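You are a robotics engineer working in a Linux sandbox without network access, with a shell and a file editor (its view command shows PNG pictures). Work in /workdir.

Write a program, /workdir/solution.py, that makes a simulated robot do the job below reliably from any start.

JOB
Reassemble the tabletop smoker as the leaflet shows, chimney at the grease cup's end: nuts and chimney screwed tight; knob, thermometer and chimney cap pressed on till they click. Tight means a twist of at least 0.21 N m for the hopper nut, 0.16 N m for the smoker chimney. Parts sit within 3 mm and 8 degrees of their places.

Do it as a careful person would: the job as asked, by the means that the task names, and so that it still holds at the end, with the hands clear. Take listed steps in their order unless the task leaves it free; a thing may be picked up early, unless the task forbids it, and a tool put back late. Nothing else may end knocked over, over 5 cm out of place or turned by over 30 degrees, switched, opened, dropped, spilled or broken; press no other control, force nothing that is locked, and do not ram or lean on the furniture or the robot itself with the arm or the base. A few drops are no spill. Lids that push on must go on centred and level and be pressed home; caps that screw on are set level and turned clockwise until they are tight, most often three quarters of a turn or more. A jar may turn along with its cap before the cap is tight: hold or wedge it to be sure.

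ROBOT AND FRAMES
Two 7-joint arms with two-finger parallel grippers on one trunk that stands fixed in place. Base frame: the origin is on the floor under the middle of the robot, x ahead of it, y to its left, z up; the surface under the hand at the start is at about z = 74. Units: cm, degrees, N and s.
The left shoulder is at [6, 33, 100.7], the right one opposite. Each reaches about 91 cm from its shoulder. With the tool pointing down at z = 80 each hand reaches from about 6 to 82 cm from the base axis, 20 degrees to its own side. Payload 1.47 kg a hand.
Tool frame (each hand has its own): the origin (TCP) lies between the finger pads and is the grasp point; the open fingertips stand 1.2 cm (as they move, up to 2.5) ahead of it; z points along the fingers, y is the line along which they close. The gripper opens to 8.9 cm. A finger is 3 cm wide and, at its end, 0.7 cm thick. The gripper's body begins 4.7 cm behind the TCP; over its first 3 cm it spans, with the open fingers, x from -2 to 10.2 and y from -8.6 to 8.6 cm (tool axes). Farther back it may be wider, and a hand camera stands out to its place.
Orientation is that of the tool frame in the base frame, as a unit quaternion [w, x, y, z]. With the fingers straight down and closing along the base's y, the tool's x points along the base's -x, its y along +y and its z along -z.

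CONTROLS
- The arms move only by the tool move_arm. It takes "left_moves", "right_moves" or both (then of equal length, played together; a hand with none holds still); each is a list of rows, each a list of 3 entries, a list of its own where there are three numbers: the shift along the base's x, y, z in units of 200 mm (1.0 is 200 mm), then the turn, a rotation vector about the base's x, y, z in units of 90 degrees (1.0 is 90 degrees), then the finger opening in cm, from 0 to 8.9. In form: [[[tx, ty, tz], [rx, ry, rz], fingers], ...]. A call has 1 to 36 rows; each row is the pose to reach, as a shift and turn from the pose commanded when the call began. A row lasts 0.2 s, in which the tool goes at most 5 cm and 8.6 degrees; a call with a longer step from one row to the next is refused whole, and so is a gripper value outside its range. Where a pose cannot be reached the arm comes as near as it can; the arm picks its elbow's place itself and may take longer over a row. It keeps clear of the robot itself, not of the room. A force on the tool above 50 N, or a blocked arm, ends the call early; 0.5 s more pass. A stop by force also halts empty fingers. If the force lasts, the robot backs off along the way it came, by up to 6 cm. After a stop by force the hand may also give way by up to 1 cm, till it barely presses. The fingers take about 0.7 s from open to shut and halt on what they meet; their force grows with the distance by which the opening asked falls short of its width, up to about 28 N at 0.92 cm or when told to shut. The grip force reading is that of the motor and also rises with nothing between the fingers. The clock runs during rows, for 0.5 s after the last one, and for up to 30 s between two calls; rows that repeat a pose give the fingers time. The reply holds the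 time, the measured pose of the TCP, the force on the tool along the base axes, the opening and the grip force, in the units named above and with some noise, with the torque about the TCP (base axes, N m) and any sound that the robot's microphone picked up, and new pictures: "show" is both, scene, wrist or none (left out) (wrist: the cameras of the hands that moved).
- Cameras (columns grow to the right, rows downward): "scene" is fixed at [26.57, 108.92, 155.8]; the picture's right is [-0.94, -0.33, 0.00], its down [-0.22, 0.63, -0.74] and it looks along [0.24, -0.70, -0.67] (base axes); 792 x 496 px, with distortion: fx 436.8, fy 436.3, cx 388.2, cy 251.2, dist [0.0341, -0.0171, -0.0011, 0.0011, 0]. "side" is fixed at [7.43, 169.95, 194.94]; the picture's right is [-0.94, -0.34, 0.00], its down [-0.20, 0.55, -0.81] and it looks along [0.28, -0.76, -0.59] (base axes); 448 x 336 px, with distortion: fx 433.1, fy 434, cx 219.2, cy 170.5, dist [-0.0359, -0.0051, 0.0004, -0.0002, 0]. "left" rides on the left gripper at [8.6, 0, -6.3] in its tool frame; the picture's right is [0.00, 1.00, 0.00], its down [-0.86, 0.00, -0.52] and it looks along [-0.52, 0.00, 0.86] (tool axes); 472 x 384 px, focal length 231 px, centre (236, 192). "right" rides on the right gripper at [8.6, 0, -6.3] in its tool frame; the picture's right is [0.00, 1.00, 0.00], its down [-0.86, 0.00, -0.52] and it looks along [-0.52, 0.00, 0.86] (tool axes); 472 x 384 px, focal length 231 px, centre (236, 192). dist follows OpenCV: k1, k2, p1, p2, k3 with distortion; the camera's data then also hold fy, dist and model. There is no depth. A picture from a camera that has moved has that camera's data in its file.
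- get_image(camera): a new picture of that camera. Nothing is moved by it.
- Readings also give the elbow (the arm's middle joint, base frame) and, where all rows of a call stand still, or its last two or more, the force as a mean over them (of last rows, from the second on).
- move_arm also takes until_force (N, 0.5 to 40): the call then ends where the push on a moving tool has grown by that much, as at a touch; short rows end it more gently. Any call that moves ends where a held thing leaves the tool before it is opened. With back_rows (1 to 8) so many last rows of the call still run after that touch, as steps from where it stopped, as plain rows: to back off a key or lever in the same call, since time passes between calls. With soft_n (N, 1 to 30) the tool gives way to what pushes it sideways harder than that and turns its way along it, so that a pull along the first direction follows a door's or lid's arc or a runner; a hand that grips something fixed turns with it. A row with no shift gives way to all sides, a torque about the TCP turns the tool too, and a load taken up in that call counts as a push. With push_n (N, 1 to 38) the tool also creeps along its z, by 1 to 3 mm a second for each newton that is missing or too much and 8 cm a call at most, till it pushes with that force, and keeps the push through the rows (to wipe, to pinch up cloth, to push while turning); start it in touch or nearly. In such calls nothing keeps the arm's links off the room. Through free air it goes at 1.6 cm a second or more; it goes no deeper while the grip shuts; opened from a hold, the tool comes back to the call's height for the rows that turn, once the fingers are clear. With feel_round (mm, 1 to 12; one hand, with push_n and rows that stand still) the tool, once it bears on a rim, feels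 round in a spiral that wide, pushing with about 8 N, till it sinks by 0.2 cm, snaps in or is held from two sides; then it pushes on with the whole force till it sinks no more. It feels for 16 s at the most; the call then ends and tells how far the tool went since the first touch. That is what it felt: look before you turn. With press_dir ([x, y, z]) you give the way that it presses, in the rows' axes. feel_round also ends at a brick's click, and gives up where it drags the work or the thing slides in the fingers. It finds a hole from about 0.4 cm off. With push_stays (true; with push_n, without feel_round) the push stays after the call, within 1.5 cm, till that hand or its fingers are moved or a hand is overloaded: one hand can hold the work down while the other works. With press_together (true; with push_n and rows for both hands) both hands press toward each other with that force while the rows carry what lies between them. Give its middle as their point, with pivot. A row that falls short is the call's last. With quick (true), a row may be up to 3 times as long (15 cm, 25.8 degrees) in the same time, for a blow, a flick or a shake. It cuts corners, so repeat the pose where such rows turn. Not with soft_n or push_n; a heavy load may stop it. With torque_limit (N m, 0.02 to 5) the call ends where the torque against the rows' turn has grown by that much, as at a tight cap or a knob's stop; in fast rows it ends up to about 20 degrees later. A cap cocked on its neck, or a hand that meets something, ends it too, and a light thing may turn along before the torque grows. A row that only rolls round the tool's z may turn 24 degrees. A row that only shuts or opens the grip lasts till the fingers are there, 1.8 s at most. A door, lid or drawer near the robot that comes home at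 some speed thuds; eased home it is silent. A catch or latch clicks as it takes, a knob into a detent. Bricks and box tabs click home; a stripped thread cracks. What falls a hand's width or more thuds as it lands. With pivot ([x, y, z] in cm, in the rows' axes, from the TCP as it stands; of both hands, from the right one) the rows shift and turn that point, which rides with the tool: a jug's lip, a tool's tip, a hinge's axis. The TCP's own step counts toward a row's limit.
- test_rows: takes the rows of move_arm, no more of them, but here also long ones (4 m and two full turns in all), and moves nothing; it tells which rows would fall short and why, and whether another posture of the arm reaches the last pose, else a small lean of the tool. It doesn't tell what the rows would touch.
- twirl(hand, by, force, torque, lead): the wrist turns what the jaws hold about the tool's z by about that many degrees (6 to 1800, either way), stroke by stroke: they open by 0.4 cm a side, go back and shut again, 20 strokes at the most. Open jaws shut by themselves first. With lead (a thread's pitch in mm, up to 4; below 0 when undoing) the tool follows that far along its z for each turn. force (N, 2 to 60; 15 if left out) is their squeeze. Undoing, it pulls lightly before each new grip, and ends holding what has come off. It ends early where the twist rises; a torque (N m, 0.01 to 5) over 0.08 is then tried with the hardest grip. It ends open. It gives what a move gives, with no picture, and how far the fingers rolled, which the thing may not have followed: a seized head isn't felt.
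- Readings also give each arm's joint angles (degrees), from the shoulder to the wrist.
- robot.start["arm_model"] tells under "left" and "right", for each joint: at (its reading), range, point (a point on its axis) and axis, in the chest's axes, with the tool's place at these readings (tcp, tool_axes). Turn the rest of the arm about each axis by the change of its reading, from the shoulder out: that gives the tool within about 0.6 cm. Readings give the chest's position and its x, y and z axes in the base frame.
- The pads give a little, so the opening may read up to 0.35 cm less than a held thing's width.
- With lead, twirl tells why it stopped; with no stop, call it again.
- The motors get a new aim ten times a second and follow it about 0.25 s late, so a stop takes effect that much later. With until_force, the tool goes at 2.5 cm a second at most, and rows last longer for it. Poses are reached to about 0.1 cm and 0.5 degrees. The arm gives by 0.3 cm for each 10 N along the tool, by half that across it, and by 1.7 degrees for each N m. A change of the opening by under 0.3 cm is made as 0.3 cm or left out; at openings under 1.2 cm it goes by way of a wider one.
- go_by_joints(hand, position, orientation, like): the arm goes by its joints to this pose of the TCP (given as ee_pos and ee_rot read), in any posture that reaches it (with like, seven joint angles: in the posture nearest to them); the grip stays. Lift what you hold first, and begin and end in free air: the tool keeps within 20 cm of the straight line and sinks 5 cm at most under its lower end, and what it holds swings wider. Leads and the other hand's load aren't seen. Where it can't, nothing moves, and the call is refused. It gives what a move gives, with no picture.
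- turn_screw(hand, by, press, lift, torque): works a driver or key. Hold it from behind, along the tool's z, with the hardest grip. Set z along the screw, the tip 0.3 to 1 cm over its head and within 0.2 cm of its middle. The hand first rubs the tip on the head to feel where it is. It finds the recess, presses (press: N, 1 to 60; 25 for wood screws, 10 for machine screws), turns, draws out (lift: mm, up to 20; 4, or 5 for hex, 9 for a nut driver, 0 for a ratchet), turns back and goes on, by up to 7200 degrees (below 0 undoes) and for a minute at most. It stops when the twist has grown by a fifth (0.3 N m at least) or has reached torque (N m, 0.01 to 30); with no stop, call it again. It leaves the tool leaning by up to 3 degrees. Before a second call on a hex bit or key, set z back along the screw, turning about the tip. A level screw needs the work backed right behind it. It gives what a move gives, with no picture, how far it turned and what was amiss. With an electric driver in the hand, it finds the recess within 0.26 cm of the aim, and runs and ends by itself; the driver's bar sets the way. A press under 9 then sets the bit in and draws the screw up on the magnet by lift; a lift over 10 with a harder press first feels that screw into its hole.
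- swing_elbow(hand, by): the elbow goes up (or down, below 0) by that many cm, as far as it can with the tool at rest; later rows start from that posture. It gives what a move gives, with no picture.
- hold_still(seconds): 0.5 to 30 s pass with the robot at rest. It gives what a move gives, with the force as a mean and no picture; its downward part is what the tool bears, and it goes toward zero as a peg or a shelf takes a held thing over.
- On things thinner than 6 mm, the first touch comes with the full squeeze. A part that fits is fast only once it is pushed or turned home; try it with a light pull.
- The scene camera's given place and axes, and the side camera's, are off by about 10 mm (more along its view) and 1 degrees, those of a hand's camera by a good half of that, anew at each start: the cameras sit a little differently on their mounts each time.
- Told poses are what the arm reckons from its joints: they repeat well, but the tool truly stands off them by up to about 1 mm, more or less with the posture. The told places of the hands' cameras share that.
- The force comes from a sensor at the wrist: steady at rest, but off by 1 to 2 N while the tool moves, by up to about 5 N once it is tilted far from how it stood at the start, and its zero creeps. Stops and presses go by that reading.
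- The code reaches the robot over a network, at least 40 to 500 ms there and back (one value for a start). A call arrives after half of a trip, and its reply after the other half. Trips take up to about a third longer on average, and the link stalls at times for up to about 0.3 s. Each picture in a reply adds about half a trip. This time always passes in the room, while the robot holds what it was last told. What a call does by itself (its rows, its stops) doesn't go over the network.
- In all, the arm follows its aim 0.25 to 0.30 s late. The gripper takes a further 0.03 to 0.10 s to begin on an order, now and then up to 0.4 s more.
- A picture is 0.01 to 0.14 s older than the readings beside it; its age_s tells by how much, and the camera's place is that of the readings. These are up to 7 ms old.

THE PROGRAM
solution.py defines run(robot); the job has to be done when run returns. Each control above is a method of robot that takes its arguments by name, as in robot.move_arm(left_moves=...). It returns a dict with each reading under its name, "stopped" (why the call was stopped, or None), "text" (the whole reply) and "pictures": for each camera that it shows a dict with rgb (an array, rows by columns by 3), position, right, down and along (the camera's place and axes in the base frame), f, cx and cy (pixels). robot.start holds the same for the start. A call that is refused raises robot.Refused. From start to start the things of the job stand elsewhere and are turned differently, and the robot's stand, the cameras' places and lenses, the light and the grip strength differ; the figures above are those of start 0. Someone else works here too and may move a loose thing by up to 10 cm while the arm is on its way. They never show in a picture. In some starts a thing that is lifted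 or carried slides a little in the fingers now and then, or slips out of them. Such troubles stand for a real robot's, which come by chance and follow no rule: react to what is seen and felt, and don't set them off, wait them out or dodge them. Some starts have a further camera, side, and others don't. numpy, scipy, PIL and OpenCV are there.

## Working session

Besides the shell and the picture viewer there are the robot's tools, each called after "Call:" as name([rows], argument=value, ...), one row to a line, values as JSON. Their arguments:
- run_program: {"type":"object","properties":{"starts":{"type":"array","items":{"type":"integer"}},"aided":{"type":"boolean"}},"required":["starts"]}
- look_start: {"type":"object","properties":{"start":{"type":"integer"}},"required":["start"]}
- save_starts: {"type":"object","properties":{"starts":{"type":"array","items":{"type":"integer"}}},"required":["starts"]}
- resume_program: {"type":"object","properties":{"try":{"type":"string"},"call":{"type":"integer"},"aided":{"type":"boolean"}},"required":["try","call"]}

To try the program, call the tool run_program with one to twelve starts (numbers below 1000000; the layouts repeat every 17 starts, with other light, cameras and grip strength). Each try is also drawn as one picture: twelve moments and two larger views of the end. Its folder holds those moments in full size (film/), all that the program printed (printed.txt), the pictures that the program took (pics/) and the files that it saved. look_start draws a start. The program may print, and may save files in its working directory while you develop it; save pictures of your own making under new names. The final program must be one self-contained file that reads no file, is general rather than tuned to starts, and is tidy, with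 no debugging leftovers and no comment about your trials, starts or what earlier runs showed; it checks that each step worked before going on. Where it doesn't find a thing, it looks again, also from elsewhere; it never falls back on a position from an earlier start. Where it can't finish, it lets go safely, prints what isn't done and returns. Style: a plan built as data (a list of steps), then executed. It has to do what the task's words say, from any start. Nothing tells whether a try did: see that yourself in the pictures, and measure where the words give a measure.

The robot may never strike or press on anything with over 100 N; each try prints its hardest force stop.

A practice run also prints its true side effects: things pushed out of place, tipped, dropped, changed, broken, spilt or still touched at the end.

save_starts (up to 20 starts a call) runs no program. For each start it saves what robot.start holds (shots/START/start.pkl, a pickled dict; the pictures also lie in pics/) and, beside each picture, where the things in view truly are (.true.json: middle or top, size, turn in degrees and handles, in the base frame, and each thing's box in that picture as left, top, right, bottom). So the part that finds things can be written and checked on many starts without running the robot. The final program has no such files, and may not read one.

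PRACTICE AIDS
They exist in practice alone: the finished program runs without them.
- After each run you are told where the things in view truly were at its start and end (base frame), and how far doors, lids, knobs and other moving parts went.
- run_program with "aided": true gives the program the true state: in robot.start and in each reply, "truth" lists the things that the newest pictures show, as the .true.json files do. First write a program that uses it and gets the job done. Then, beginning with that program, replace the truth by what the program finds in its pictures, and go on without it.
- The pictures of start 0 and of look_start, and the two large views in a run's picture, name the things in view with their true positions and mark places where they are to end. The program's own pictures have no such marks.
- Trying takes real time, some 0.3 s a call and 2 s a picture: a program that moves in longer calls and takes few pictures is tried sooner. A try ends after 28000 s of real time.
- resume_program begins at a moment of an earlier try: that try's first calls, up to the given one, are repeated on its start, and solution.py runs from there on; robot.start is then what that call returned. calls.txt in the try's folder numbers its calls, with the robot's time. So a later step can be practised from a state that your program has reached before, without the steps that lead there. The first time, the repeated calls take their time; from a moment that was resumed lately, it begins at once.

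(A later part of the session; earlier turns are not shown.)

```bash
cd /workdir && ls . src dev tools runs && wc -l src/*.py && cat src/00_head.py src/20_models.py
```

```text
.:
build.sh
dev
old
pics
runs
shots
solution.py
src
start0
tools
v

dev:
both.sh
cal.pkl
det.py
e1.py
e2.py
fing.pkl
fing.py
lib.py
lib0.py
log.py
m_parts.py
m_smoker.py
mounts.pkl
pfit.py
plan.py
plot.py
scene0.pkl
scene1.pkl
scene10.pkl
scene11.pkl
scene12.pkl
scene13.pkl
scene14.pkl
scene15.pkl
scene16.pkl
scene2.pkl
scene3.pkl
scene4.pkl
scene5.pkl
scene6.pkl
scene7.pkl
scene8.pkl
scene9.pkl
sift.pkl
t.py
x1.py

runs:
002_start0
003_start0
004_start0
005_start0
006_start0
006_start8
007_start0
008_start0
008_start17
009_start1
009_start2
009_start3
009_start4
010_start10
010_start11
010_start12
010_start13
010_start14
010_start15
010_start16
010_start5
010_start6
010_start7
010_start8
010_start9
011_start0
011_start1
011_start2
012_start0
012_start1
012_start10
012_start4
012_start5
012_start9
013_start10

src:
00_head.py
10_mesh.py
20_models.py
30_arm.py
40_see.py
50_scene.py
60_plan.py
70_job.py

tools:
cal.py
logs.py
meas.py
mont.py
pfit.py
tab.py
  106 src/00_head.py
  124 src/10_mesh.py
  139 src/20_models.py
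  140 src/30_arm.py
  352 src/40_see.py
  277 src/50_scene.py
  238 src/60_plan.py
  463 src/70_job.py
 1839 total
"""Reassemble the tabletop smoker with two arms and their wrist cameras.

Lengths are in cm, angles in degrees, poses are 4 x 4 matrices in the base frame.
"""
import contextlib
import itertools
from collections import namedtuple

import cv2
import numpy as np
from scipy.optimize import least_squares
from scipy.spatial.transform import Rotation

UP = np.array([0.0, 0.0, 1.0])
TABLE = 74.0


class Trouble(Exception):
    """A step did not come out as it should."""


# ---------------------------------------------------------------- poses

def turn(vector):
    """Rotation matrix of a rotation vector."""
    return cv2.Rodrigues(np.radians(np.asarray(vector, float)))[0]


def turn_vector(matrix):
    return Rotation.from_matrix(matrix).as_rotvec(degrees=True)


def frame(position, axes=None):
    matrix = np.eye(4)
    matrix[:3, 3] = position
    if axes is not None:
        matrix[:3, :3] = axes
    return matrix


def at(x=0.0, y=0.0, z=0.0, yaw=0.0):
    return frame([x, y, z], turn([0, 0, yaw]))


def inverse(pose):
    return frame(-pose[:3, :3].T @ pose[:3, 3], pose[:3, :3].T)


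def carry(pose, points):
    return np.asarray(points, float) @ pose[:3, :3].T + pose[:3, 3]


def shifted(pose, shift):
    return frame(pose[:3, 3] + shift, pose[:3, :3])


def nudged(pose, change):
    """The pose shifted by change[:3] and turned about its origin by change[3:]."""
    return frame(pose[:3, 3] + change[:3], turn(change[3:]) @ pose[:3, :3])


def turned_about(pose, point, angle):
    """The pose turned about the upright line through a point."""
    return at(*point, yaw=angle) @ at(*-point) @ pose


def turn_between(first, second):
    return turn_vector(second[:3, :3] @ first[:3, :3].T)


def close_to(first, second, distance, angle):
    return length(first[:3, 3] - second[:3, 3]) < distance and length(turn_between(first, second)) < angle


def bearing(vectors):
    return np.degrees(np.arctan2(vectors[..., 1], vectors[..., 0]))


def yaw_of(pose):
    return bearing(pose[:3, 0])


def tilt_of(pose):
    return float(np.degrees(np.arccos(np.clip(pose[2, 2], -1, 1))))


def heading(angle):
    return np.array([np.cos(np.radians(angle)), np.sin(np.radians(angle)), 0.0])


def wrap(angle, period=360.0):
    return (angle + period / 2) % period - period / 2


def length(vector):
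    return float(np.linalg.norm(vector))


def ramp(values, low, high):
    return np.clip((values - low) / (high - low), 0, 1)


def unit(vectors):
    return vectors / (np.linalg.norm(vectors, axis=-1, keepdims=True) + 1e-12)




# ---------------------------------------------------------------- the smoker and its parts
# The smoker's frame lies on the table under the middle of the firebox, x toward the deck.
# A part's frame lies under the middle of its foot.

WOOD, STEEL, DARK, RED, YELLOW, BLUE, WHITE = range(7)
SIGNS = (1, -1)
ON_SIDE = frame([0, 0, 0], turn([0, 90, 0]))


def smoker_base():
    skins = fence(DARK, 26.62, 18.62, 0.36, 2.28, 13.44, 1.17) + block(DARK, 26.5, 18.5, 2.3, 2.9, radius=1.17)
    for k in SIGNS:
        skins += block(STEEL, 24.7, 0.75, 11.3, 11.6, at(0, k * 8.575))
        skins += block(STEEL, 1.1, 12, 9.2, 9.5, at(k * 12.4))
        skins += block(STEEL, 13.14, 0.34, 2.9, 3.6, at(0, k * 5.4))
        skins += block(DARK, 18.4, 7.67, 2.3, 6.85, at(22.55, k * 6.89))
        skins += lathe(STEEL, [(0.68, 6.85), (0.68, 13.9), (0.4, 13.9), (0.4, 16), (0.25, 16.2), (0, 16.2)],
                       at(19.5, k * 9.2), 16)
        skins += block(STEEL, 0.6, 1.55, 4, 5.4, at(19.5 + k * 4.5))
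        for j in SIGNS:
            skins += block(STEEL, 0.34, 1.4, 2.9, 3.6, at(j * 6.4, k * 4.54))
            skins += block(STEEL, 0.6, 0.45, 4, 6.65, at(19.5 + k * 4.5, j))
    skins += block(DARK, 1.09, 6.1, 2.3, 6.85, at(13.9)) + block(DARK, 7.19, 6.1, 2.3, 6.85, at(28.15))
    skins += block(DARK, 10.1, 6.1, 2.3, 4, at(19.5))
    skins += lathe(DARK, [(3.15, 2.9), (3.15, 3.5), (2.9, 3.5), (2.9, 2.9)])
    skins += fence(STEEL, 5.45, 5.85, 0.25, 6.85, 7.95, 0.5, at(28.3))
    skins += fence(STEEL, 6.42, 2.8, 0.25, 6.85, 8.17, 0.5, at(28.3, 8.2))
    skins += rod(STEEL, 0.27, 6.85, 8.05, at(28.3, -7.3))
    return skins + lathe(DARK, [(0, 2.37), (2.7, 2.37), (2.7, 4.55), (2.4, 4.55), (2.4, 2.7), (0, 2.7)], at(-16.8))


def beaker(radius, height, wall):
    inner = radius - wall
    return lathe(STEEL, [(0, 0), (radius, 0), (radius, height), (inner, height), (inner, wall), (0, wall)])


def grille(colour, width, depth, high, rim, bar, pitch, fin):
    skins = fence(colour, width, depth, rim, 0, high, 0.68) + block(colour, bar, fin, high, 2.4)
    return skins + sum((block(colour, bar, depth - 2 * rim, 0, high, at(k * pitch)) for k in range(-3, 4)), [])


def auger():
    section = [(0.28, 0.11), (1.24, 0.11), (1.24, -0.11), (0.28, -0.11)]
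    flight = [[r * heading(z * 200) + (z + dz) * UP for r, dz in section] for z in np.linspace(-3.8, 3.8, 57)]
    return rod(STEEL, 0.32, -4.93, 4.93, ON_SIDE) + loft(STEEL, flight, ON_SIDE)


def hopper():
    skins = loft(RED, [outline(0, 7.7, 6.0, 0.7), outline(0, 8.3, 6.6, 1), outline(4.05, 11.02, 9, 1.9),
                       outline(9, 11.02, 9, 1.9), outline(9, 10.38, 8.4, 1.6), outline(6.07, 10.38, 8.4, 1.6),
                       outline(6.07, 9.14, 7.25, 0.96), outline(4.05, 9.14, 7.25, 0.96)])
    for k in SIGNS:
        skins += block(RED, 3.18, 6.3, 6.57, 7.04, at(0, k * 7.65))
        skins += lathe(RED, [(0.5, 7.04), (0.49, 7.06), (0.48, 7.04)], at(0, k * 9.2), 16)
    return skins


def hood():
    skins = loft(RED, capped([outline(0.5, 26.56, 18.56), outline(3.48, 26.56, 18.56), outline(6.68, 26.56, 11.63)]))
    skins += lathe(STEEL, [(2.28, 6.68), (2.28, 7.95), (1.85, 7.95), (1.85, 6.68)], at(9.2, -1.2))
    skins += lathe(STEEL, [(0.92, 6.68), (0.92, 7.08), (0.28, 7.08), (0.28, 6.68)], at(-8.8, 1.2))
    arch = [(3.5, 6.68), (3.5, 9), (3.2, 9.7), (2.5, 10)]
    return skins + pipe(DARK, 0.66, [(-x, z) for x, z in arch] + arch[::-1])


def hand(gap, margin=0.0):
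    """The fingers and the front of the gripper's body, in the tool's frame."""
    tip = fingertip(gap) + margin
    skins = block(DARK, 7, 15, -8, -5.4 + margin, at(-0.7))
    for k in SIGNS:
        def section(z, width, inner, outer):
            return outline(z, width + 2 * margin, outer - inner + 2 * margin) + [0, k * (gap + inner + outer) / 2, 0]
        skins += loft(DARK, capped([section(tip - 3.9 - margin, 3.2, 0, 1.1), section(tip, 3.1, 0, 0.7)]))
        skins += loft(DARK, capped([section(tip - 7.5, 3, 0.5, 4.1), section(tip - 4.9, 3, 0.4, 3.6),
                                    section(tip - 3.9 - margin, 3, 0.3, 2.2)]))
    return skins


def fingertip(gap):
    """How far the fingertips stand ahead of the TCP."""
    return np.sqrt(5.5 ** 2 - (gap / 2 - 0.894) ** 2) - 3.004


SHAPES = {
    "smoker": smoker_base(),
    "cradle": block(BLUE, 10.4, 3.2, 0, 0.4) + block(BLUE, 14.8, 2.2, 0, 0.25)
    + sum((block(BLUE, 0.5, 1.8, 0.4, 1.6, at(k * 4.4)) for k in SIGNS), [])
    + sum((block(BLUE, 0.5, 0.4, 1.6, 2.4, at(k * 4.4, j * 0.7)) for k in SIGNS for j in SIGNS), []),
    "leaflet": block(STEEL, 18.5, 42, 0, 0.3, at(9.25))
    + block(STEEL, 35, 42, -0.2, 0, frame(0.3 * UP, turn([0, -60, 0])) @ at(17.5)),
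    "stand": block(BLUE, 6, 4.4, 0, 2.6) + block(BLUE, 10.4, 2.2, 0, 0.25),
    "knob": lathe(STEEL, [(0, 0), (1.48, 0), (1.48, 1.5), (1.29, 1.75), (0, 1.75)]),
    "fan": cushion(DARK, 5.55, 1.96, 0, 5.55, 0.15),
    "motor": block(STEEL, 4.62, 5.02, 0, 1.76) + block(DARK, 3.95, 2.32, 1.76, 4.35)
    + cushion(YELLOW, 2.18, 3.75, 2.2, 4.52, 0.3),
    "auger": auger(),
    "hopper": hopper(),
    "nut": lathe(YELLOW, [(0.43, 0), (1, 0), (1, 0.36), (1.46, 0.36), (1.46, 1.41), (0.43, 1.41), (0.43, 0)]),
    "guard": grille(STEEL, 9.46, 7.45, 0.3, 0.52, 0.35, 1.18, 3.2),
    "cover": block(RED, 11.2, 9.2, 0.5, 0.75, radius=2)
    + lathe(DARK, [(0.9, 0.75), (0.9, 1.85), (1.19, 1.85), (1.19, 2.88), (0, 2.88)]),
    "cup": beaker(2.2, 4.76, 0.2),
    "pot": beaker(2.8, 3.6, 0.2),
    "plate": lathe(DARK, [(0, 0), (2.43, 0), (2.43, 0.32), (0.5, 0.32), (0.5, 3.9), (0, 3.9)]),
    "baffle": block(STEEL, 11.94, 9.92, 4.68, 4.88) + block(STEEL, 4, 0.26, 4.88, 6.25)
    + sum((block(STEEL, 11.94, 0.2, 0, 4.68, at(0, k * 4.86)) for k in SIGNS), []),
    "pan": fence(STEEL, 25.25, 15.55, 0.2, 0, 0.88, 0.82) + block(STEEL, 25.15, 15.45, 0, 0.26, radius=0.82)
    + block(STEEL, 6, 0.28, 0.26, 1.85),
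    "grate": grille(DARK, 12.6, 17.5, 0.45, 0.55, 0.4, 1.57, 3.4),
    "hood": hood(),
    "thermometer": lathe(WHITE, [(0, 0), (0.25, 0), (0.25, 2.8), (2.1, 2.8), (2.1, 3.6), (1.92, 3.88), (0, 3.88)]),
    "chimney": lathe(STEEL, [(1.5, 0), (1.8, 0), (1.8, 6.55), (1.5, 6.55), (1.5, 0)])
    + lathe(STEEL, [(0, 6.5), (0.6, 6.5), (0.6, 7.2), (0.29, 7.2), (0.29, 8.46), (0, 8.46)], sides=16),
    "cap": lathe(DARK, [(0, 0), (2.61, 0), (2.61, 0.12), (1, 1.2), (1, 2.36), (0, 2.36)]),
}
SOLIDS = {kind: Solid(skins) for kind, skins in SHAPES.items()}


def toppled(angle, kind, yaw=0):
    """A part tipped over by this angle, with its middle over the origin and its lowest point at height 0."""
    pose = frame([0, 0, 0], turn([0, angle, 0])) @ at(yaw=yaw) @ at(z=-SOLIDS[kind].middle[2])
    return at(z=-carry(pose, SOLIDS[kind].vertices)[:, 2].min()) @ pose


# How each thing may rest on the table, and after how many degrees of yaw it looks the same (0: always).
UPRIGHT = np.eye(4)
ROUND = ("knob", "nut", "cup", "pot", "plate", "thermometer", "chimney", "cap")
RESTS = {kind: [(UPRIGHT, 0 if kind in ROUND else 180)] for kind in SHAPES}
RESTS.update({kind: [(UPRIGHT, 360)] for kind in ("smoker", "hood")})
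RESTS["leaflet"] = [(at(yaw=-40), 80)]
RESTS["chimney"].append((toppled(90, "chimney"), 360))
RESTS["auger"] = [(at(z=1.3), 180)]
# Further ways in which a part may lie after a fall.
FALLEN = {kind: [(toppled(90, kind), 360)] for kind in ("cup", "pot", "knob", "nut")}
FALLEN.update({kind: [(toppled(angle, kind), 360)] for kind, angle in (("thermometer", 56), ("plate", 117), ("cap", 124))})
FALLEN["fan"] = [(toppled(90, "fan", 90), 90)]
FALLEN["motor"] = [(toppled(90, "motor", yaw), 360) for yaw in (0, 90)]
```

```bash
cd /workdir && cat src/30_arm.py src/40_see.py
```

```text
# ---------------------------------------------------------------- arms

FINGERS_DOWN = np.diag([-1.0, 1.0, -1.0])
CAMERA = frame([8.6, 0, -6.3], np.array([[0, 1, 0], [-0.855, 0, -0.5185], [-0.5185, 0, 0.855]]).T)
CAMERA_PITCH = 31.2
WIDE = 8.9
WRIST_BACK, WRIST_ASIDE = 24.7, 7.6
NEAREST, FARTHEST = 19.0, 64.3


def tool_axes(roll, tilt=0.0):
    """The camera side faces away from the bearing `roll`; with a tilt the fingers point toward that bearing."""
    return turn([0, 0, roll]) @ turn([0, -tilt, 0]) @ FINGERS_DOWN


def roll_of(tools):
    """A tool's orientation is this roll about the vertical, followed by a lean."""
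    across, along = tools[..., :3, 0], tools[..., :3, 2]
    return bearing(-across - along * across[..., 2:] / (1.000001 - along[..., 2:]))


def lean_of(tool):
    axis = np.cross(-UP, tool[:3, 2])
    return unit(axis) * np.degrees(np.arctan2(length(axis), -tool[2, 2]))


class Arm:
    """One arm: knows what it reaches and turns lists of poses into rows."""

    def __init__(self, robot, side):
        self.robot, self.side = robot, side
        self.sign = 1 if side == "left" else -1
        self.shoulder = np.array(robot.start["chest position"]) + robot.start["arm_model"][side]["point"][0]
        self.opening, self.load, self.parked, self.clicked = WIDE, None, False, False
        self.mount, self.wood = np.eye(4), None
        self.read(robot.start)

    def read(self, reply):
        def reading(name):
            return np.array(reply[f"{self.side}_{name}"], float)

        self.reply = reply
        self.pose = frame(reading("ee_pos"), Rotation.from_quat(np.roll(reading("ee_rot"), -1)).as_matrix())
        self.gap, self.joints, self.elbow = float(reading("opening")), reading("joint angles"), reading("elbow")
        self.force = reading("mean force" if f"{self.side}_mean force" in reply else "wrist_force")
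        self.torque = reading("wrist_torque")
        self.clicked |= "snap" in reply["text"] or "click" in reply["text"]
        near = self.middle_roll(self.pose) + self.sign * self.joints[6]
        self.roll = near + wrap(roll_of(self.pose) - near)

    def middle_roll(self, tools):
        """The roll at which the last joint is in the middle of its range; the elbow swings out across the chest."""
        azimuth = bearing(tools[..., :3, 3] - self.shoulder)
        return azimuth + 180 + self.sign * 45 * ramp(-self.sign * azimuth, 35, 65)

    def roll_for(self, tool):
        middle = self.middle_roll(tool)
        return middle + wrap(roll_of(tool) - middle)

    def wrist(self, tools):
        return tools[..., :3, 3] - WRIST_BACK * tools[..., :3, 2]

    def spans(self, tools):
        """How far the arm is stretched at these poses, and the level distance of the wrist from the shoulder."""
        along, wrist = tools[..., :3, 2], self.wrist(tools) - self.shoulder
        inward = unit(along * (wrist * along).sum(-1, keepdims=True) - wrist)
        return np.linalg.norm(wrist + WRIST_ASIDE * inward, axis=-1), np.linalg.norm(wrist[..., :2], axis=-1)

    def strain(self, tools):
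        """How awkward these poses are for the arm; infinite where they are out of its reach."""
        stretch, near = self.spans(tools)
        twist = np.abs(wrap(roll_of(tools) - self.middle_roll(tools)))
        across = ramp(-self.sign * bearing(tools[..., :3, 3] - self.shoulder), 45, 70)
        cost = 2 * ramp(stretch, 58, FARTHEST) + 2 * ramp(near, 25, NEAREST) + (twist / 120) ** 4 + twist / 400 + 4 * across
        return np.where((stretch < FARTHEST) & (near > NEAREST) & (twist < 150) & (tools[..., 2, 2] < -0.4), cost, np.inf)

    def within_reach(self, tool):
        """The pose, moved toward or away from the shoulder as far as the arm needs it."""
        outward = heading(bearing(self.wrist(tool) - self.shoulder))
        for _ in range(4):
            stretch, near = self.spans(tool)
            tool = shifted(tool, outward * (max(NEAREST - near, 0) - max(stretch - FARTHEST, 0)))
        return tool

    def between(self, poses, step, angle):
        """Closely spaced (pose, unwrapped roll) pairs from the present pose through the given ones."""
        last, last_roll, path = self.pose, self.roll, []
        for pose in poses:
            lean0, lean1, change = lean_of(last), lean_of(pose), wrap(roll_of(pose) - last_roll)
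            roll = last_roll + change if abs(change) < 25 else self.roll_for(pose)
            swing = np.hypot(length(lean1 - lean0), roll - last_roll)
            count = int(max(1, np.ceil(length(pose[:3, 3] - last[:3, 3]) / step), np.ceil(swing / angle)))
            for t in np.arange(1, count + 1) / count:
                now = last_roll + t * (roll - last_roll)
                axes = turn(lean0 + t * (lean1 - lean0)) @ tool_axes(now)
                path.append((frame(last[:3, 3] + t * (pose[:3, 3] - last[:3, 3]), axes), now))
            last, last_roll = pose, roll
        return path

    def play(self, rows, **options):
        """One call with a row for each (pose, opening); tells whether the hand got to the last one."""
        moves = [[((pose[:3, 3] - self.pose[:3, 3]) / 20).tolist(), (turn_between(self.pose, pose) / 90).tolist(),
                  float(np.clip(opening, 0, WIDE))] for pose, opening in rows]
        self.parked, self.opening = False, moves[-1][2]
        self.read(self.robot.move_arm(**{self.side + "_moves": moves}, **options))
        return not self.reply["stopped"] and close_to(self.pose, rows[-1][0], 1.2, 6)

    def move(self, poses, opening=None, closing=None, step=4.5, angle=7.5, rest=0, **options):
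        """Go through the poses; tells whether the hand got to the last one. `closing` sets the fingers there."""
        path = self.between(poses, step, angle)
        rows = [(*place, self.opening if opening is None else opening) for place in path + path[-1:] * rest]
        if closing is not None:
            rows.append((*path[-1], closing))
        while rows:
            count = max(1, sum(np.cumprod([abs(roll - self.roll) < 175 for _, roll, _ in rows[:36]])))
            now, rows = rows[:count], rows[count:]
            if not self.play([(pose, fingers) for pose, _, fingers in now], **options):
                return False
        return True

    def stay(self, rows, opening=None, **options):
        return self.move([self.pose], opening, rest=rows - 1, **options)

    def rise(self, height, **options):
        return self.move([shifted(self.pose, height * UP)], **options)

    def raise_elbow(self):
        """Bring an elbow that has swung aside back over the line from the shoulder to the wrist."""
        if abs((self.elbow - self.shoulder) @ heading(bearing(self.wrist(self.pose) - self.shoulder) + 90)) > 9:
            self.read(self.robot.swing_elbow(hand=self.side, by=25))

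    def straighten(self):
        """Take the plainest posture for the present pose."""
        like = self.joints * [0, 1, 0, 1, 0, 1, 1]
        like[0] = -self.sign * bearing(self.wrist(self.pose) - self.shoulder)
        with contextlib.suppress(self.robot.Refused):
            self.read(self.robot.go_by_joints(hand=self.side, position=self.reply[self.side + "_ee_pos"],
                                              orientation=self.reply[self.side + "_ee_rot"], like=like.tolist()))


# ---------------------------------------------------------------- pictures

def colour_classes(tones):
    """How much each pixel looks like each colour; tones are log RGB relative to the table's wood."""
    light = (tones[..., 0] + tones[..., 1] + tones[..., 2]) / 3
    warm = (tones[..., 0] - tones[..., 2]) / 0.36
    reddish = tones[..., 0] - tones[..., 1] - 0.11 * warm
    wood = ramp(np.abs(warm), 0.45, 0.2) * ramp(np.abs(reddish), 0.1, 0.05) * ramp(light, -0.85, -0.55)
    red, blue = ramp(reddish, 0.06, 0.16), ramp(warm, -1.6, -2.2)
    grey = ramp(warm, -0.2, -0.5) * (1 - blue) * (1 - red)
    dark = np.maximum(ramp(light, -0.25, -0.6) * (1 - red) * (1 - blue), grey * ramp(light, 0.1, -0.25))
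    return np.stack([np.maximum(wood, blue), grey * ramp(light, -1.2, -0.7), dark, red,
                     ramp(warm, 0.4, 0.9) * (1 - red), blue, grey * ramp(light, -0.1, 0.15)], -1)


def sample(image, pixels, kind=cv2.INTER_LINEAR):
    """The image's values at an array of pixel positions."""
    flat = np.clip(pixels.reshape(len(pixels), -1, 2), -9, 999).astype(np.float32)
    values = cv2.remap(image, flat, None, kind, borderMode=cv2.BORDER_REPLICATE)
    return values.reshape(pixels.shape[:-1] + image.shape[2:])


class View:
    """A wrist camera's picture, with the camera's place."""

    def __init__(self, arm):
        picture = arm.reply["pictures"][arm.side]
        axes = Rotation.from_matrix(np.array([picture[k] for k in ("right", "down", "along")]).T).as_matrix()
        self.arm, self.tool, self.gap, self.rgb = arm, arm.pose, arm.gap, picture["rgb"]
        self.told = frame(picture["position"], axes)
        self.focal, self.centre = picture["f"], np.array([picture["cx"], picture["cy"]]) - 0.5
        self.update()

    def update(self):
        """Apply the arm's present idea of the camera's mount."""
        self.pose = self.told @ self.arm.mount
        self.eye, self.back = self.pose[:3, 3], inverse(self.pose)
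        self.clear = np.zeros(self.rgb.shape[:2], np.uint8)
        self.clear[3:-3, 3:-3] = 1
        for _, rings in hand(self.gap, 0.12):
            corners = self.pixels(carry(self.tool, rings.reshape(-1, 3)))
            cv2.fillConvexPoly(self.clear, cv2.convexHull(np.clip(corners, -3000, 3000).astype(np.int32)), 0)

    def pixels(self, points):
        local = carry(self.back, points)
        return local[..., :2] / np.maximum(local[..., 2:], 0.5) * self.focal + self.centre

    def shows(self, points, blockers=()):
        """Which points are in the picture, behind neither the fingers nor one of the (solid, pose) blockers."""
        seen = sample(self.clear, self.pixels(points), cv2.INTER_NEAREST) > 0
        rays = unit(points - self.eye)
        for solid, pose in blockers if seen.any() else ():
            middle = carry(pose, solid.middle) - self.eye
            near = seen & (middle @ middle - (rays @ middle) ** 2 < solid.bound ** 2)
            if near.any():
                back = inverse(pose)
                seen[near] = ~solid.hides(carry(back, self.eye), carry(back, points[near]))
        return seen

    def tones(self):
        return cv2.LUT(self.rgb, np.log(np.arange(256.0) + 4).astype(np.float32)) - self.arm.wood

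    def flat(self, image, corner, cell, size):
        """The image drawn onto a level grid with rows along x and columns along y."""
        lens = np.array([[self.focal, 0, self.centre[0]], [0, self.focal, self.centre[1]], [0, 0, 1]])
        grid = np.array([[0, cell, corner[0]], [cell, 0, corner[1]], [0, 0, corner[2]], [0, 0, 1]])
        flags = cv2.INTER_LINEAR | cv2.WARP_INVERSE_MAP
        return cv2.warpPerspective(image, lens @ self.back[:3] @ grid, size[::-1], flags=flags)


def wood_tone(views):
    """Log RGB of the table's wood as one camera sees it."""
    tones = np.concatenate([np.log(cv2.blur(view.rgb, (3, 3))[view.clear > 0][::11] + 4.0) for view in views])
    hues, middle = tones[:, [0, 2]] - tones[:, 1:2], np.array([0.11, -0.25])
    for width in (0.12, 0.08, 0.05):
        wooden = (np.linalg.norm(hues - middle, axis=1) < width) & (tones[:, 1] > np.percentile(tones[:, 1], 35))
        middle = np.median(hues[wooden], 0)
    return (np.median(tones[wooden, 1]) + np.array([middle[0], 0, middle[1]])).astype(np.float32)


def mount_from_features(views):
    """The camera's offset on its mount that makes the rays to matched features meet."""
    finder, rays, marks, pairs = cv2.SIFT_create(contrastThreshold=0.015), [], [], []
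    for view in views:
        grey = (255 * (cv2.cvtColor(view.rgb, cv2.COLOR_RGB2GRAY) / 255) ** 0.7).astype(np.uint8)
        spots, found = finder.detectAndCompute(grey, cv2.erode(view.clear, np.ones((15, 15))))
        spots = (np.array([spot.pt for spot in spots]).reshape(-1, 2) - 0.25 - view.centre) / view.focal
        rays.append(np.c_[spots, np.ones(len(spots))])
        marks.append(np.sqrt(found / found.sum(1, keepdims=True)) if len(spots) > 2 else None)
    for i, j in itertools.combinations([k for k, found in enumerate(marks) if found is not None], 2):
        distance = np.sqrt(np.maximum(2 - 2 * marks[i] @ marks[j].T, 0))
        best, ranked = distance.argmin(1), np.sort(distance, 1)
        good = (ranked[:, 0] < 0.75 * ranked[:, 1]) & (distance.argmin(0)[best] == np.arange(len(best)))
        pairs += [(i, j, rays[i][k], rays[j][best[k]]) for k in np.flatnonzero(good)]
    first, second, rays_a, rays_b = map(np.array, zip(*pairs))
    told = np.array([view.told for view in views])

    def meeting(change):
        poses = told @ nudged(np.eye(4), change)
        a, b, base = poses[first, :3, :3], poses[second, :3, :3], poses[second, :3, 3] - poses[first, :3, 3]
        ray_a, ray_b = np.einsum("nij,nj->ni", a, rays_a), np.einsum("nij,nj->ni", b, rays_b)
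        line_a = np.einsum("nji,nj->ni", a, np.cross(base, ray_b))
        line_b = np.einsum("nji,nj->ni", b, np.cross(base, ray_a))
        miss = (rays_a * line_a).sum(1) / np.linalg.norm(np.c_[line_a[:, :2], line_b[:, :2]], axis=1)
        normal = np.cross(ray_a, ray_b)
        depth = (np.cross(base, ray_b) * normal).sum(1) / (normal * normal).sum(1)
        return miss * views[0].focal, poses[first, 2, 3] + depth * ray_a[:, 2], depth

    change = np.zeros(6)
    miss, height, depth = meeting(change)
    sound = (np.abs(miss) < 16) & (depth > 5) & (np.abs(height - TABLE - 12) < 18)
    for scale in (4, 2, 1, 0.5):
        change = least_squares(lambda c: np.r_[meeting(c)[0][sound], 0.7 * c], change, loss="cauchy", f_scale=scale).x
    return nudged(np.eye(4), change)


# ---------------------------------------------------------------- fitting a solid to edges

def outline_in(view, solid, pose, blockers):
    """The points of a solid's outline that a picture shows, and the outline's direction there."""
    if view.shows(carry(pose, solid.probes)).any():
        spacing = length(carry(pose, solid.middle) - view.eye) / 130 * max(1, solid.radius / 5) ** 0.7
        points, along = solid.outline_points(carry(inverse(pose), view.eye), spacing)
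        if len(points):
            seen = view.shows(carry(pose, points), blockers)
            return carry(pose, points[seen]), along[seen] @ pose[:3, :3].T
    return np.zeros((0, 3)), np.zeros((0, 3))


def pad_edges(view):
    """Points on the edges of the finger pads that stand out against the table, and the edges' direction."""
    corner = np.array([-1.5, view.gap / 2 + 0.025, fingertip(view.gap) - 0.05])
    along = np.repeat([[1, 0, 0], [0, 0, -1]], 12, 0)
    points = corner + along * np.tile(np.linspace(0.4, 2.6, 12), 2)[:, None]
    return carry(view.tool, np.r_[points, points * [1, -1, 1]]), np.r_[along, along] @ view.tool[:3, :3].T


def edge_profiles(view, points, along, origin, reach):
    """For points on an outline: the contrast across it in half pixels, and the pixels per shift and turn."""
    steps = np.arange(-reach - 1, reach + 1.01, 0.5)
    if not len(points):
        return np.zeros((0, len(steps) - 2)), np.zeros((0, 6))
    pixels = view.pixels(points)
    tangent = unit(view.pixels(points + 0.05 * along) - pixels)
    normal = tangent[:, ::-1] * [-1, 1]
    strips = pixels[:, None, None] + steps[:, None, None] * normal[:, None, None]
    strips = strips + np.array([[-1], [0], [1]]) * tangent[:, None, None]
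    profile = (sample(view.rgb, strips, cv2.INTER_CUBIC) / np.float32(255)).mean(2) ** 0.8
    profile += 1.5 * (profile - profile.mean(2, keepdims=True))
    rates = np.stack([((view.pixels(points + 0.01 * axis) - pixels) * normal).sum(1) / 0.01 for axis in np.eye(3)], 1)
    return (np.linalg.norm(profile[:, 2:] - profile[:, :-2], axis=2),
            np.c_[rates, np.radians(np.cross(points - origin, rates))])


def solid_profiles(views, solid, pose, reach, blockers):
    each = [edge_profiles(view, *outline_in(view, solid, pose, blockers), pose[:3, 3], reach) for view in views]
    return tuple(map(np.concatenate, zip(*each)))


def nearest_edges(contrast, rates):
    """For each profile: the pixels to the likeliest edge and its weight; the rates pass through."""
    before, middle, after = contrast[:, :-2], contrast[:, 1:-1], contrast[:, 2:]
    reach = (middle.shape[1] + 1) / 4
    steps = np.arange(middle.shape[1]) / 2 - reach + 0.5
    appeal = np.sqrt(middle) * (middle >= after) * (middle > before) * np.exp(-0.5 * (steps / (0.6 * reach)) ** 2)
    best = np.arange(len(rates)), appeal.argmax(1)
    before, middle, after = before[best], middle[best], after[best]
    misses = steps[best[1]] + 0.25 * (before - after) / np.minimum(before - 2 * middle + after, -1e-6)
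    weights = (appeal[best] > 0) * middle ** 2 / (middle ** 2 + 0.05 ** 2)
    return misses * (weights > 0), weights, rates


def lock_on(solid, pose, views, freedom, blockers, reach):
    """Of many trial steps, in units of the expected spread, the one that puts the outline on the most contrast."""
    contrast, rates = solid_profiles(views, solid, pose, reach, blockers)
    best = np.zeros(freedom.shape[1])
    if len(rates) < 10:
        return best
    contrast, rates = thinned(350, contrast / (contrast + 0.1), (2 * rates @ freedom).astype(np.float32))
    contrast[:, [0, -1]] = contrast.mean()
    starts = np.arange(len(rates)) * contrast.shape[1]
    dice = np.random.default_rng(0).standard_normal((1500, len(best))).astype(np.float32)

    def worth(trials):
        places = np.clip(trials.astype(np.float32) @ rates.T + (2 * reach + 1.5), 0, contrast.shape[1] - 1)
        return contrast.ravel()[places.astype(np.int32) + starts].mean(1) - 0.003 * (trials ** 2).sum(1)

    trials = dice
    for width in (0.3, 0.1):
        leaders = trials[np.argsort(worth(trials))[-8:]]
        trials = np.r_[leaders, (leaders + width * dice[:400].reshape(50, 8, -1)).reshape(400, -1)]
    return trials[worth(trials).argmax()].astype(float)


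def robust_step(rates, misses, weights, reach, so_far):
    """Least squares that discounts stray edges; the unknowns are in units of their expected spread."""
    step = np.zeros(rates.shape[1])
    for _ in range(5):
        trust = weights / (1 + ((misses - rates @ step) / (0.3 * reach)) ** 2) / reach ** 2
        step = np.linalg.solve(rates.T @ (rates * trust[:, None]) + np.eye(len(step)), rates.T @ (trust * misses) - so_far)
    return step


def spread(shift=(0, 0, 0), turns=(0, 0, 0), axes=np.eye(3), lever=(0, 0, 0)):
    """The expected shifts and turns of a pose, as columns; the lever leads from the turns' pivot to its origin."""
    sizes, modes = np.r_[shift, turns], np.kron(np.eye(2), axes)
    modes[:3, 3:] = np.radians(np.cross(axes.T, lever)).T
    return (modes * sizes)[:, sizes > 0]


def fit(solid, pose, views, freedom, blockers=(), search=14):
    """The pose that lays the solid's outline on the pictures' edges, and the share of the outline that has an edge."""
    so_far = lock_on(solid, pose, views, freedom, blockers, search) if search else np.zeros(freedom.shape[1])
    pose = nudged(pose, freedom @ so_far)
    for reach in (3, 2, 1.5):
        misses, weights, rates = nearest_edges(*solid_profiles(views, solid, pose, reach, blockers))
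        step = robust_step(rates @ freedom, misses, weights, reach, so_far)
        pose, so_far = nudged(pose, freedom @ step), so_far + step
    left = misses - rates @ freedom @ step
    return pose, float((weights * np.exp(-0.5 * (left / 0.6) ** 2)).sum() / (len(left) + 8))


# ---------------------------------------------------------------- searching the table

class Chart:
    """Several pictures merged into plans of the table at any height: colours and the direction of edges."""

    def __init__(self, views, low, high, cell):
        self.low, self.cell, self.layers, self.views = np.array(low, float), cell, {}, views
        self.size = tuple(int(n) for n in np.ceil((np.array(high) - low) / cell))
        self.free = np.ones(self.size, bool)

    def layer(self, height):
        if height not in self.layers:
            total, weight = np.zeros(self.size + (9,), np.float32), np.full(self.size, 0.05, np.float32)
            for view in self.views:
                above = view.eye[2] - height
                centre = (view.eye[:2] - self.low) / self.cell
                low = np.clip(centre - 1.3 * above / self.cell, 0, self.size).astype(int)
                high = np.clip(centre + 1.3 * above / self.cell, 0, self.size).astype(int)
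                if min(high - low) < 3:
                    continue
                grid = [*(self.low + low * self.cell), height], self.cell, tuple((high - low).tolist())
                tones = view.flat(cv2.GaussianBlur(view.tones(), (0, 0), 0.4 * self.cell * view.focal / above), *grid)
                x, y = (np.arange(low[k], high[k], dtype=np.float32) - np.float32(centre[k]) for k in (0, 1))
                steep = 1 / (1 + (x[:, None] ** 2 + y ** 2) * np.float32(self.cell / above) ** 2) ** 3
                steep *= cv2.erode(view.flat(view.clear, *grid), np.ones((3, 3)))
                dx, dy = (cv2.Sobel(tones, cv2.CV_32F, k, 1 - k, scale=0.25) for k in (0, 1))
                xx, yy, xy = (np.einsum("ijk,ijk->ij", a, b) for a, b in ((dx, dx), (dy, dy), (dx, dy)))
                edges = np.stack([xx - yy, 2 * xy], -1) / (xx + yy + 0.06)[..., None]
                part = slice(low[0], high[0]), slice(low[1], high[1])
                total[part] += steep[..., None] * np.concatenate([colour_classes(tones), edges], -1)
                weight[part] += steep
            total /= weight[..., None]
            total[~self.free] = 0.6 * np.eye(9)[WOOD]
            self.layers[height] = (total * 127).astype(np.int8).transpose(2, 0, 1).copy()
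        return self.layers[height]

    def tally(self, points, channels, factors):
        """For each cell the weighted sum of the layers at these points, taken from that cell."""
        total = np.zeros(self.size, np.float32)
        rows, columns = self.size
        for (x, y, z), channel, factor in zip(points, channels, factors):
            i, j = int(round(x / self.cell)), int(round(y / self.cell))
            if abs(i) < rows and abs(j) < columns:
                layer = self.layer(TABLE + round((z - TABLE) / (2.5 * self.cell)) * 2.5 * self.cell)[channel]
                total[max(-i, 0):rows - i, max(-j, 0):columns - j] += (
                    np.float32(factor / 127) * layer[max(i, 0):rows + i, max(j, 0):columns + j])
        return total

    def places(self):
        return self.low + self.cell * np.stack(np.indices(self.size), -1)

    def inside(self, polygon):
        """Which cells lie in a polygon."""
        corners = np.round((np.asarray(polygon)[:, :2] - self.low) / self.cell)[:, ::-1].astype(np.int32)
        return cv2.fillPoly(np.zeros(self.size, np.uint8), [corners], 1) > 0

    def candidates(self, solid, rest, period, where):
        """The likeliest (score, pose) pairs, in the given cells, of a solid that rests in the given way."""
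        (edges, along), (skin, colours), ground = plan_marks(solid, rest)
        extent = np.linalg.norm(edges[:, :2], axis=1).max()
        best, yaws = np.full(self.size, -9, np.float32), np.zeros(self.size)
        for yaw in np.arange(0, period, np.degrees(1.6 * self.cell / extent)) if period else [0]:
            pose = at(0, 0, TABLE, yaw)
            twice = np.radians(2 * yaw) + 2 * np.arctan2(along[:, 1], along[:, 0])
            score = self.tally(carry(pose, np.r_[edges, edges]), np.repeat([7, 8], len(edges)),
                               -np.r_[np.cos(twice), np.sin(twice)] / len(edges))
            score += 0.25
            score *= 0.1 + self.tally(carry(pose, skin), colours, np.full(len(skin), 1 / len(skin)))
            score *= 0.4 + self.tally(carry(pose, ground), [WOOD] * len(ground), np.full(len(ground), 1 / len(ground)))
            yaws[score > best], best = yaw, np.maximum(best, score)
        apart = np.ones((5 + 2 * int(min(extent, 5) / 3 / self.cell),) * 2)
        peaks = np.argwhere(where & (best == cv2.dilate(best * where, apart)))
        peaks = peaks[np.argsort(-best[tuple(peaks.T)])[:7]]
        return [(float(best[i, j]), at(*(self.low + self.cell * np.array([i, j])), TABLE, yaws[i, j]) @ rest) for i, j in peaks]


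def score_of(guess):
    return guess[0]


def thinned(count, *arrays):
    keep = np.unique((np.arange(count) * 0.618034 % 1 * len(arrays[0])).astype(int))
    return [array[keep] for array in arrays]


def footprint(solid, pose):
    return cv2.convexHull(carry(pose, solid.vertices)[:, :2].astype(np.float32))[:, 0]


def plan_marks(solid, rest):
    """What a solid at rest shows from above: points on its edges, on its skin and on the table around it."""
    eye = carry(inverse(rest), 400 * UP)
    edges, along = solid.outline_points(eye, solid.radius / 25)
    skin, colours = solid.surface_points(300)
    seen = ~solid.hides(eye, skin, 0.02)
    rim = footprint(solid, rest) @ np.eye(2, 3)
    ground = np.concatenate([np.linspace(a, b, 1 + int(length(b - a) / 0.4), False) for a, b in zip(rim, np.roll(rim, 1, 0))])
    low, seen = edges[:, 2] < 14, seen & (skin[:, 2] < 14)
    return (thinned(70, carry(rest, edges[low]), along[low] @ rest[:3, :3].T), thinned(24, carry(rest, skin[seen]), colours[seen]),
            thinned(20, ground + unit(ground - ground.mean(0)) * (0.8 + solid.radius / 15))[0])


def colour_match(solid, pose, views, blockers=()):
    """How well the pictures show the solid's colours at this pose."""
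    skin, colours = solid.surface_points(120)
    matches = [np.zeros(3)]
    for view in views:
        seen = view.shows(carry(pose, skin), blockers) & ~solid.hides(carry(inverse(pose), view.eye), skin, 0.02)
        if seen.any():
            tones = np.log(sample(view.rgb, view.pixels(carry(pose, skin[seen]))) + 4.0) - view.arm.wood
            classes = colour_classes(tones)
            classes[:, STEEL] = np.maximum(classes[:, STEEL], 0.5 * classes[:, [WOOD, DARK]].max(1))
            matches.append(classes[np.arange(len(tones)), colours[seen]])
    return float(np.concatenate(matches).mean())


def best_views(views, solid, pose, count, blockers=()):
    """The pictures that show most of a solid, from near by and from above."""
    points = carry(pose, solid.probes)
    worth = [view.shows(points, blockers).mean() * (view.eye[2] - pose[2, 3]) / length(view.eye - pose[:3, 3]) ** 2
             for view in views]
    return [views[k] for k in np.argsort(worth)[::-1][:count] if worth[k] > 0.4 * max(worth)]


def camera_rates(view, pose, rates):
    """From the pixels per shift and turn of a solid: those per shift and turn of the camera, in its own axes."""
    turning = rates[:, 3:] + np.radians(np.cross(pose[:3, 3] - view.eye, rates[:, :3]))
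    return -np.c_[rates[:, :3] @ view.pose[:3, :3], turning @ view.pose[:3, :3]]
```

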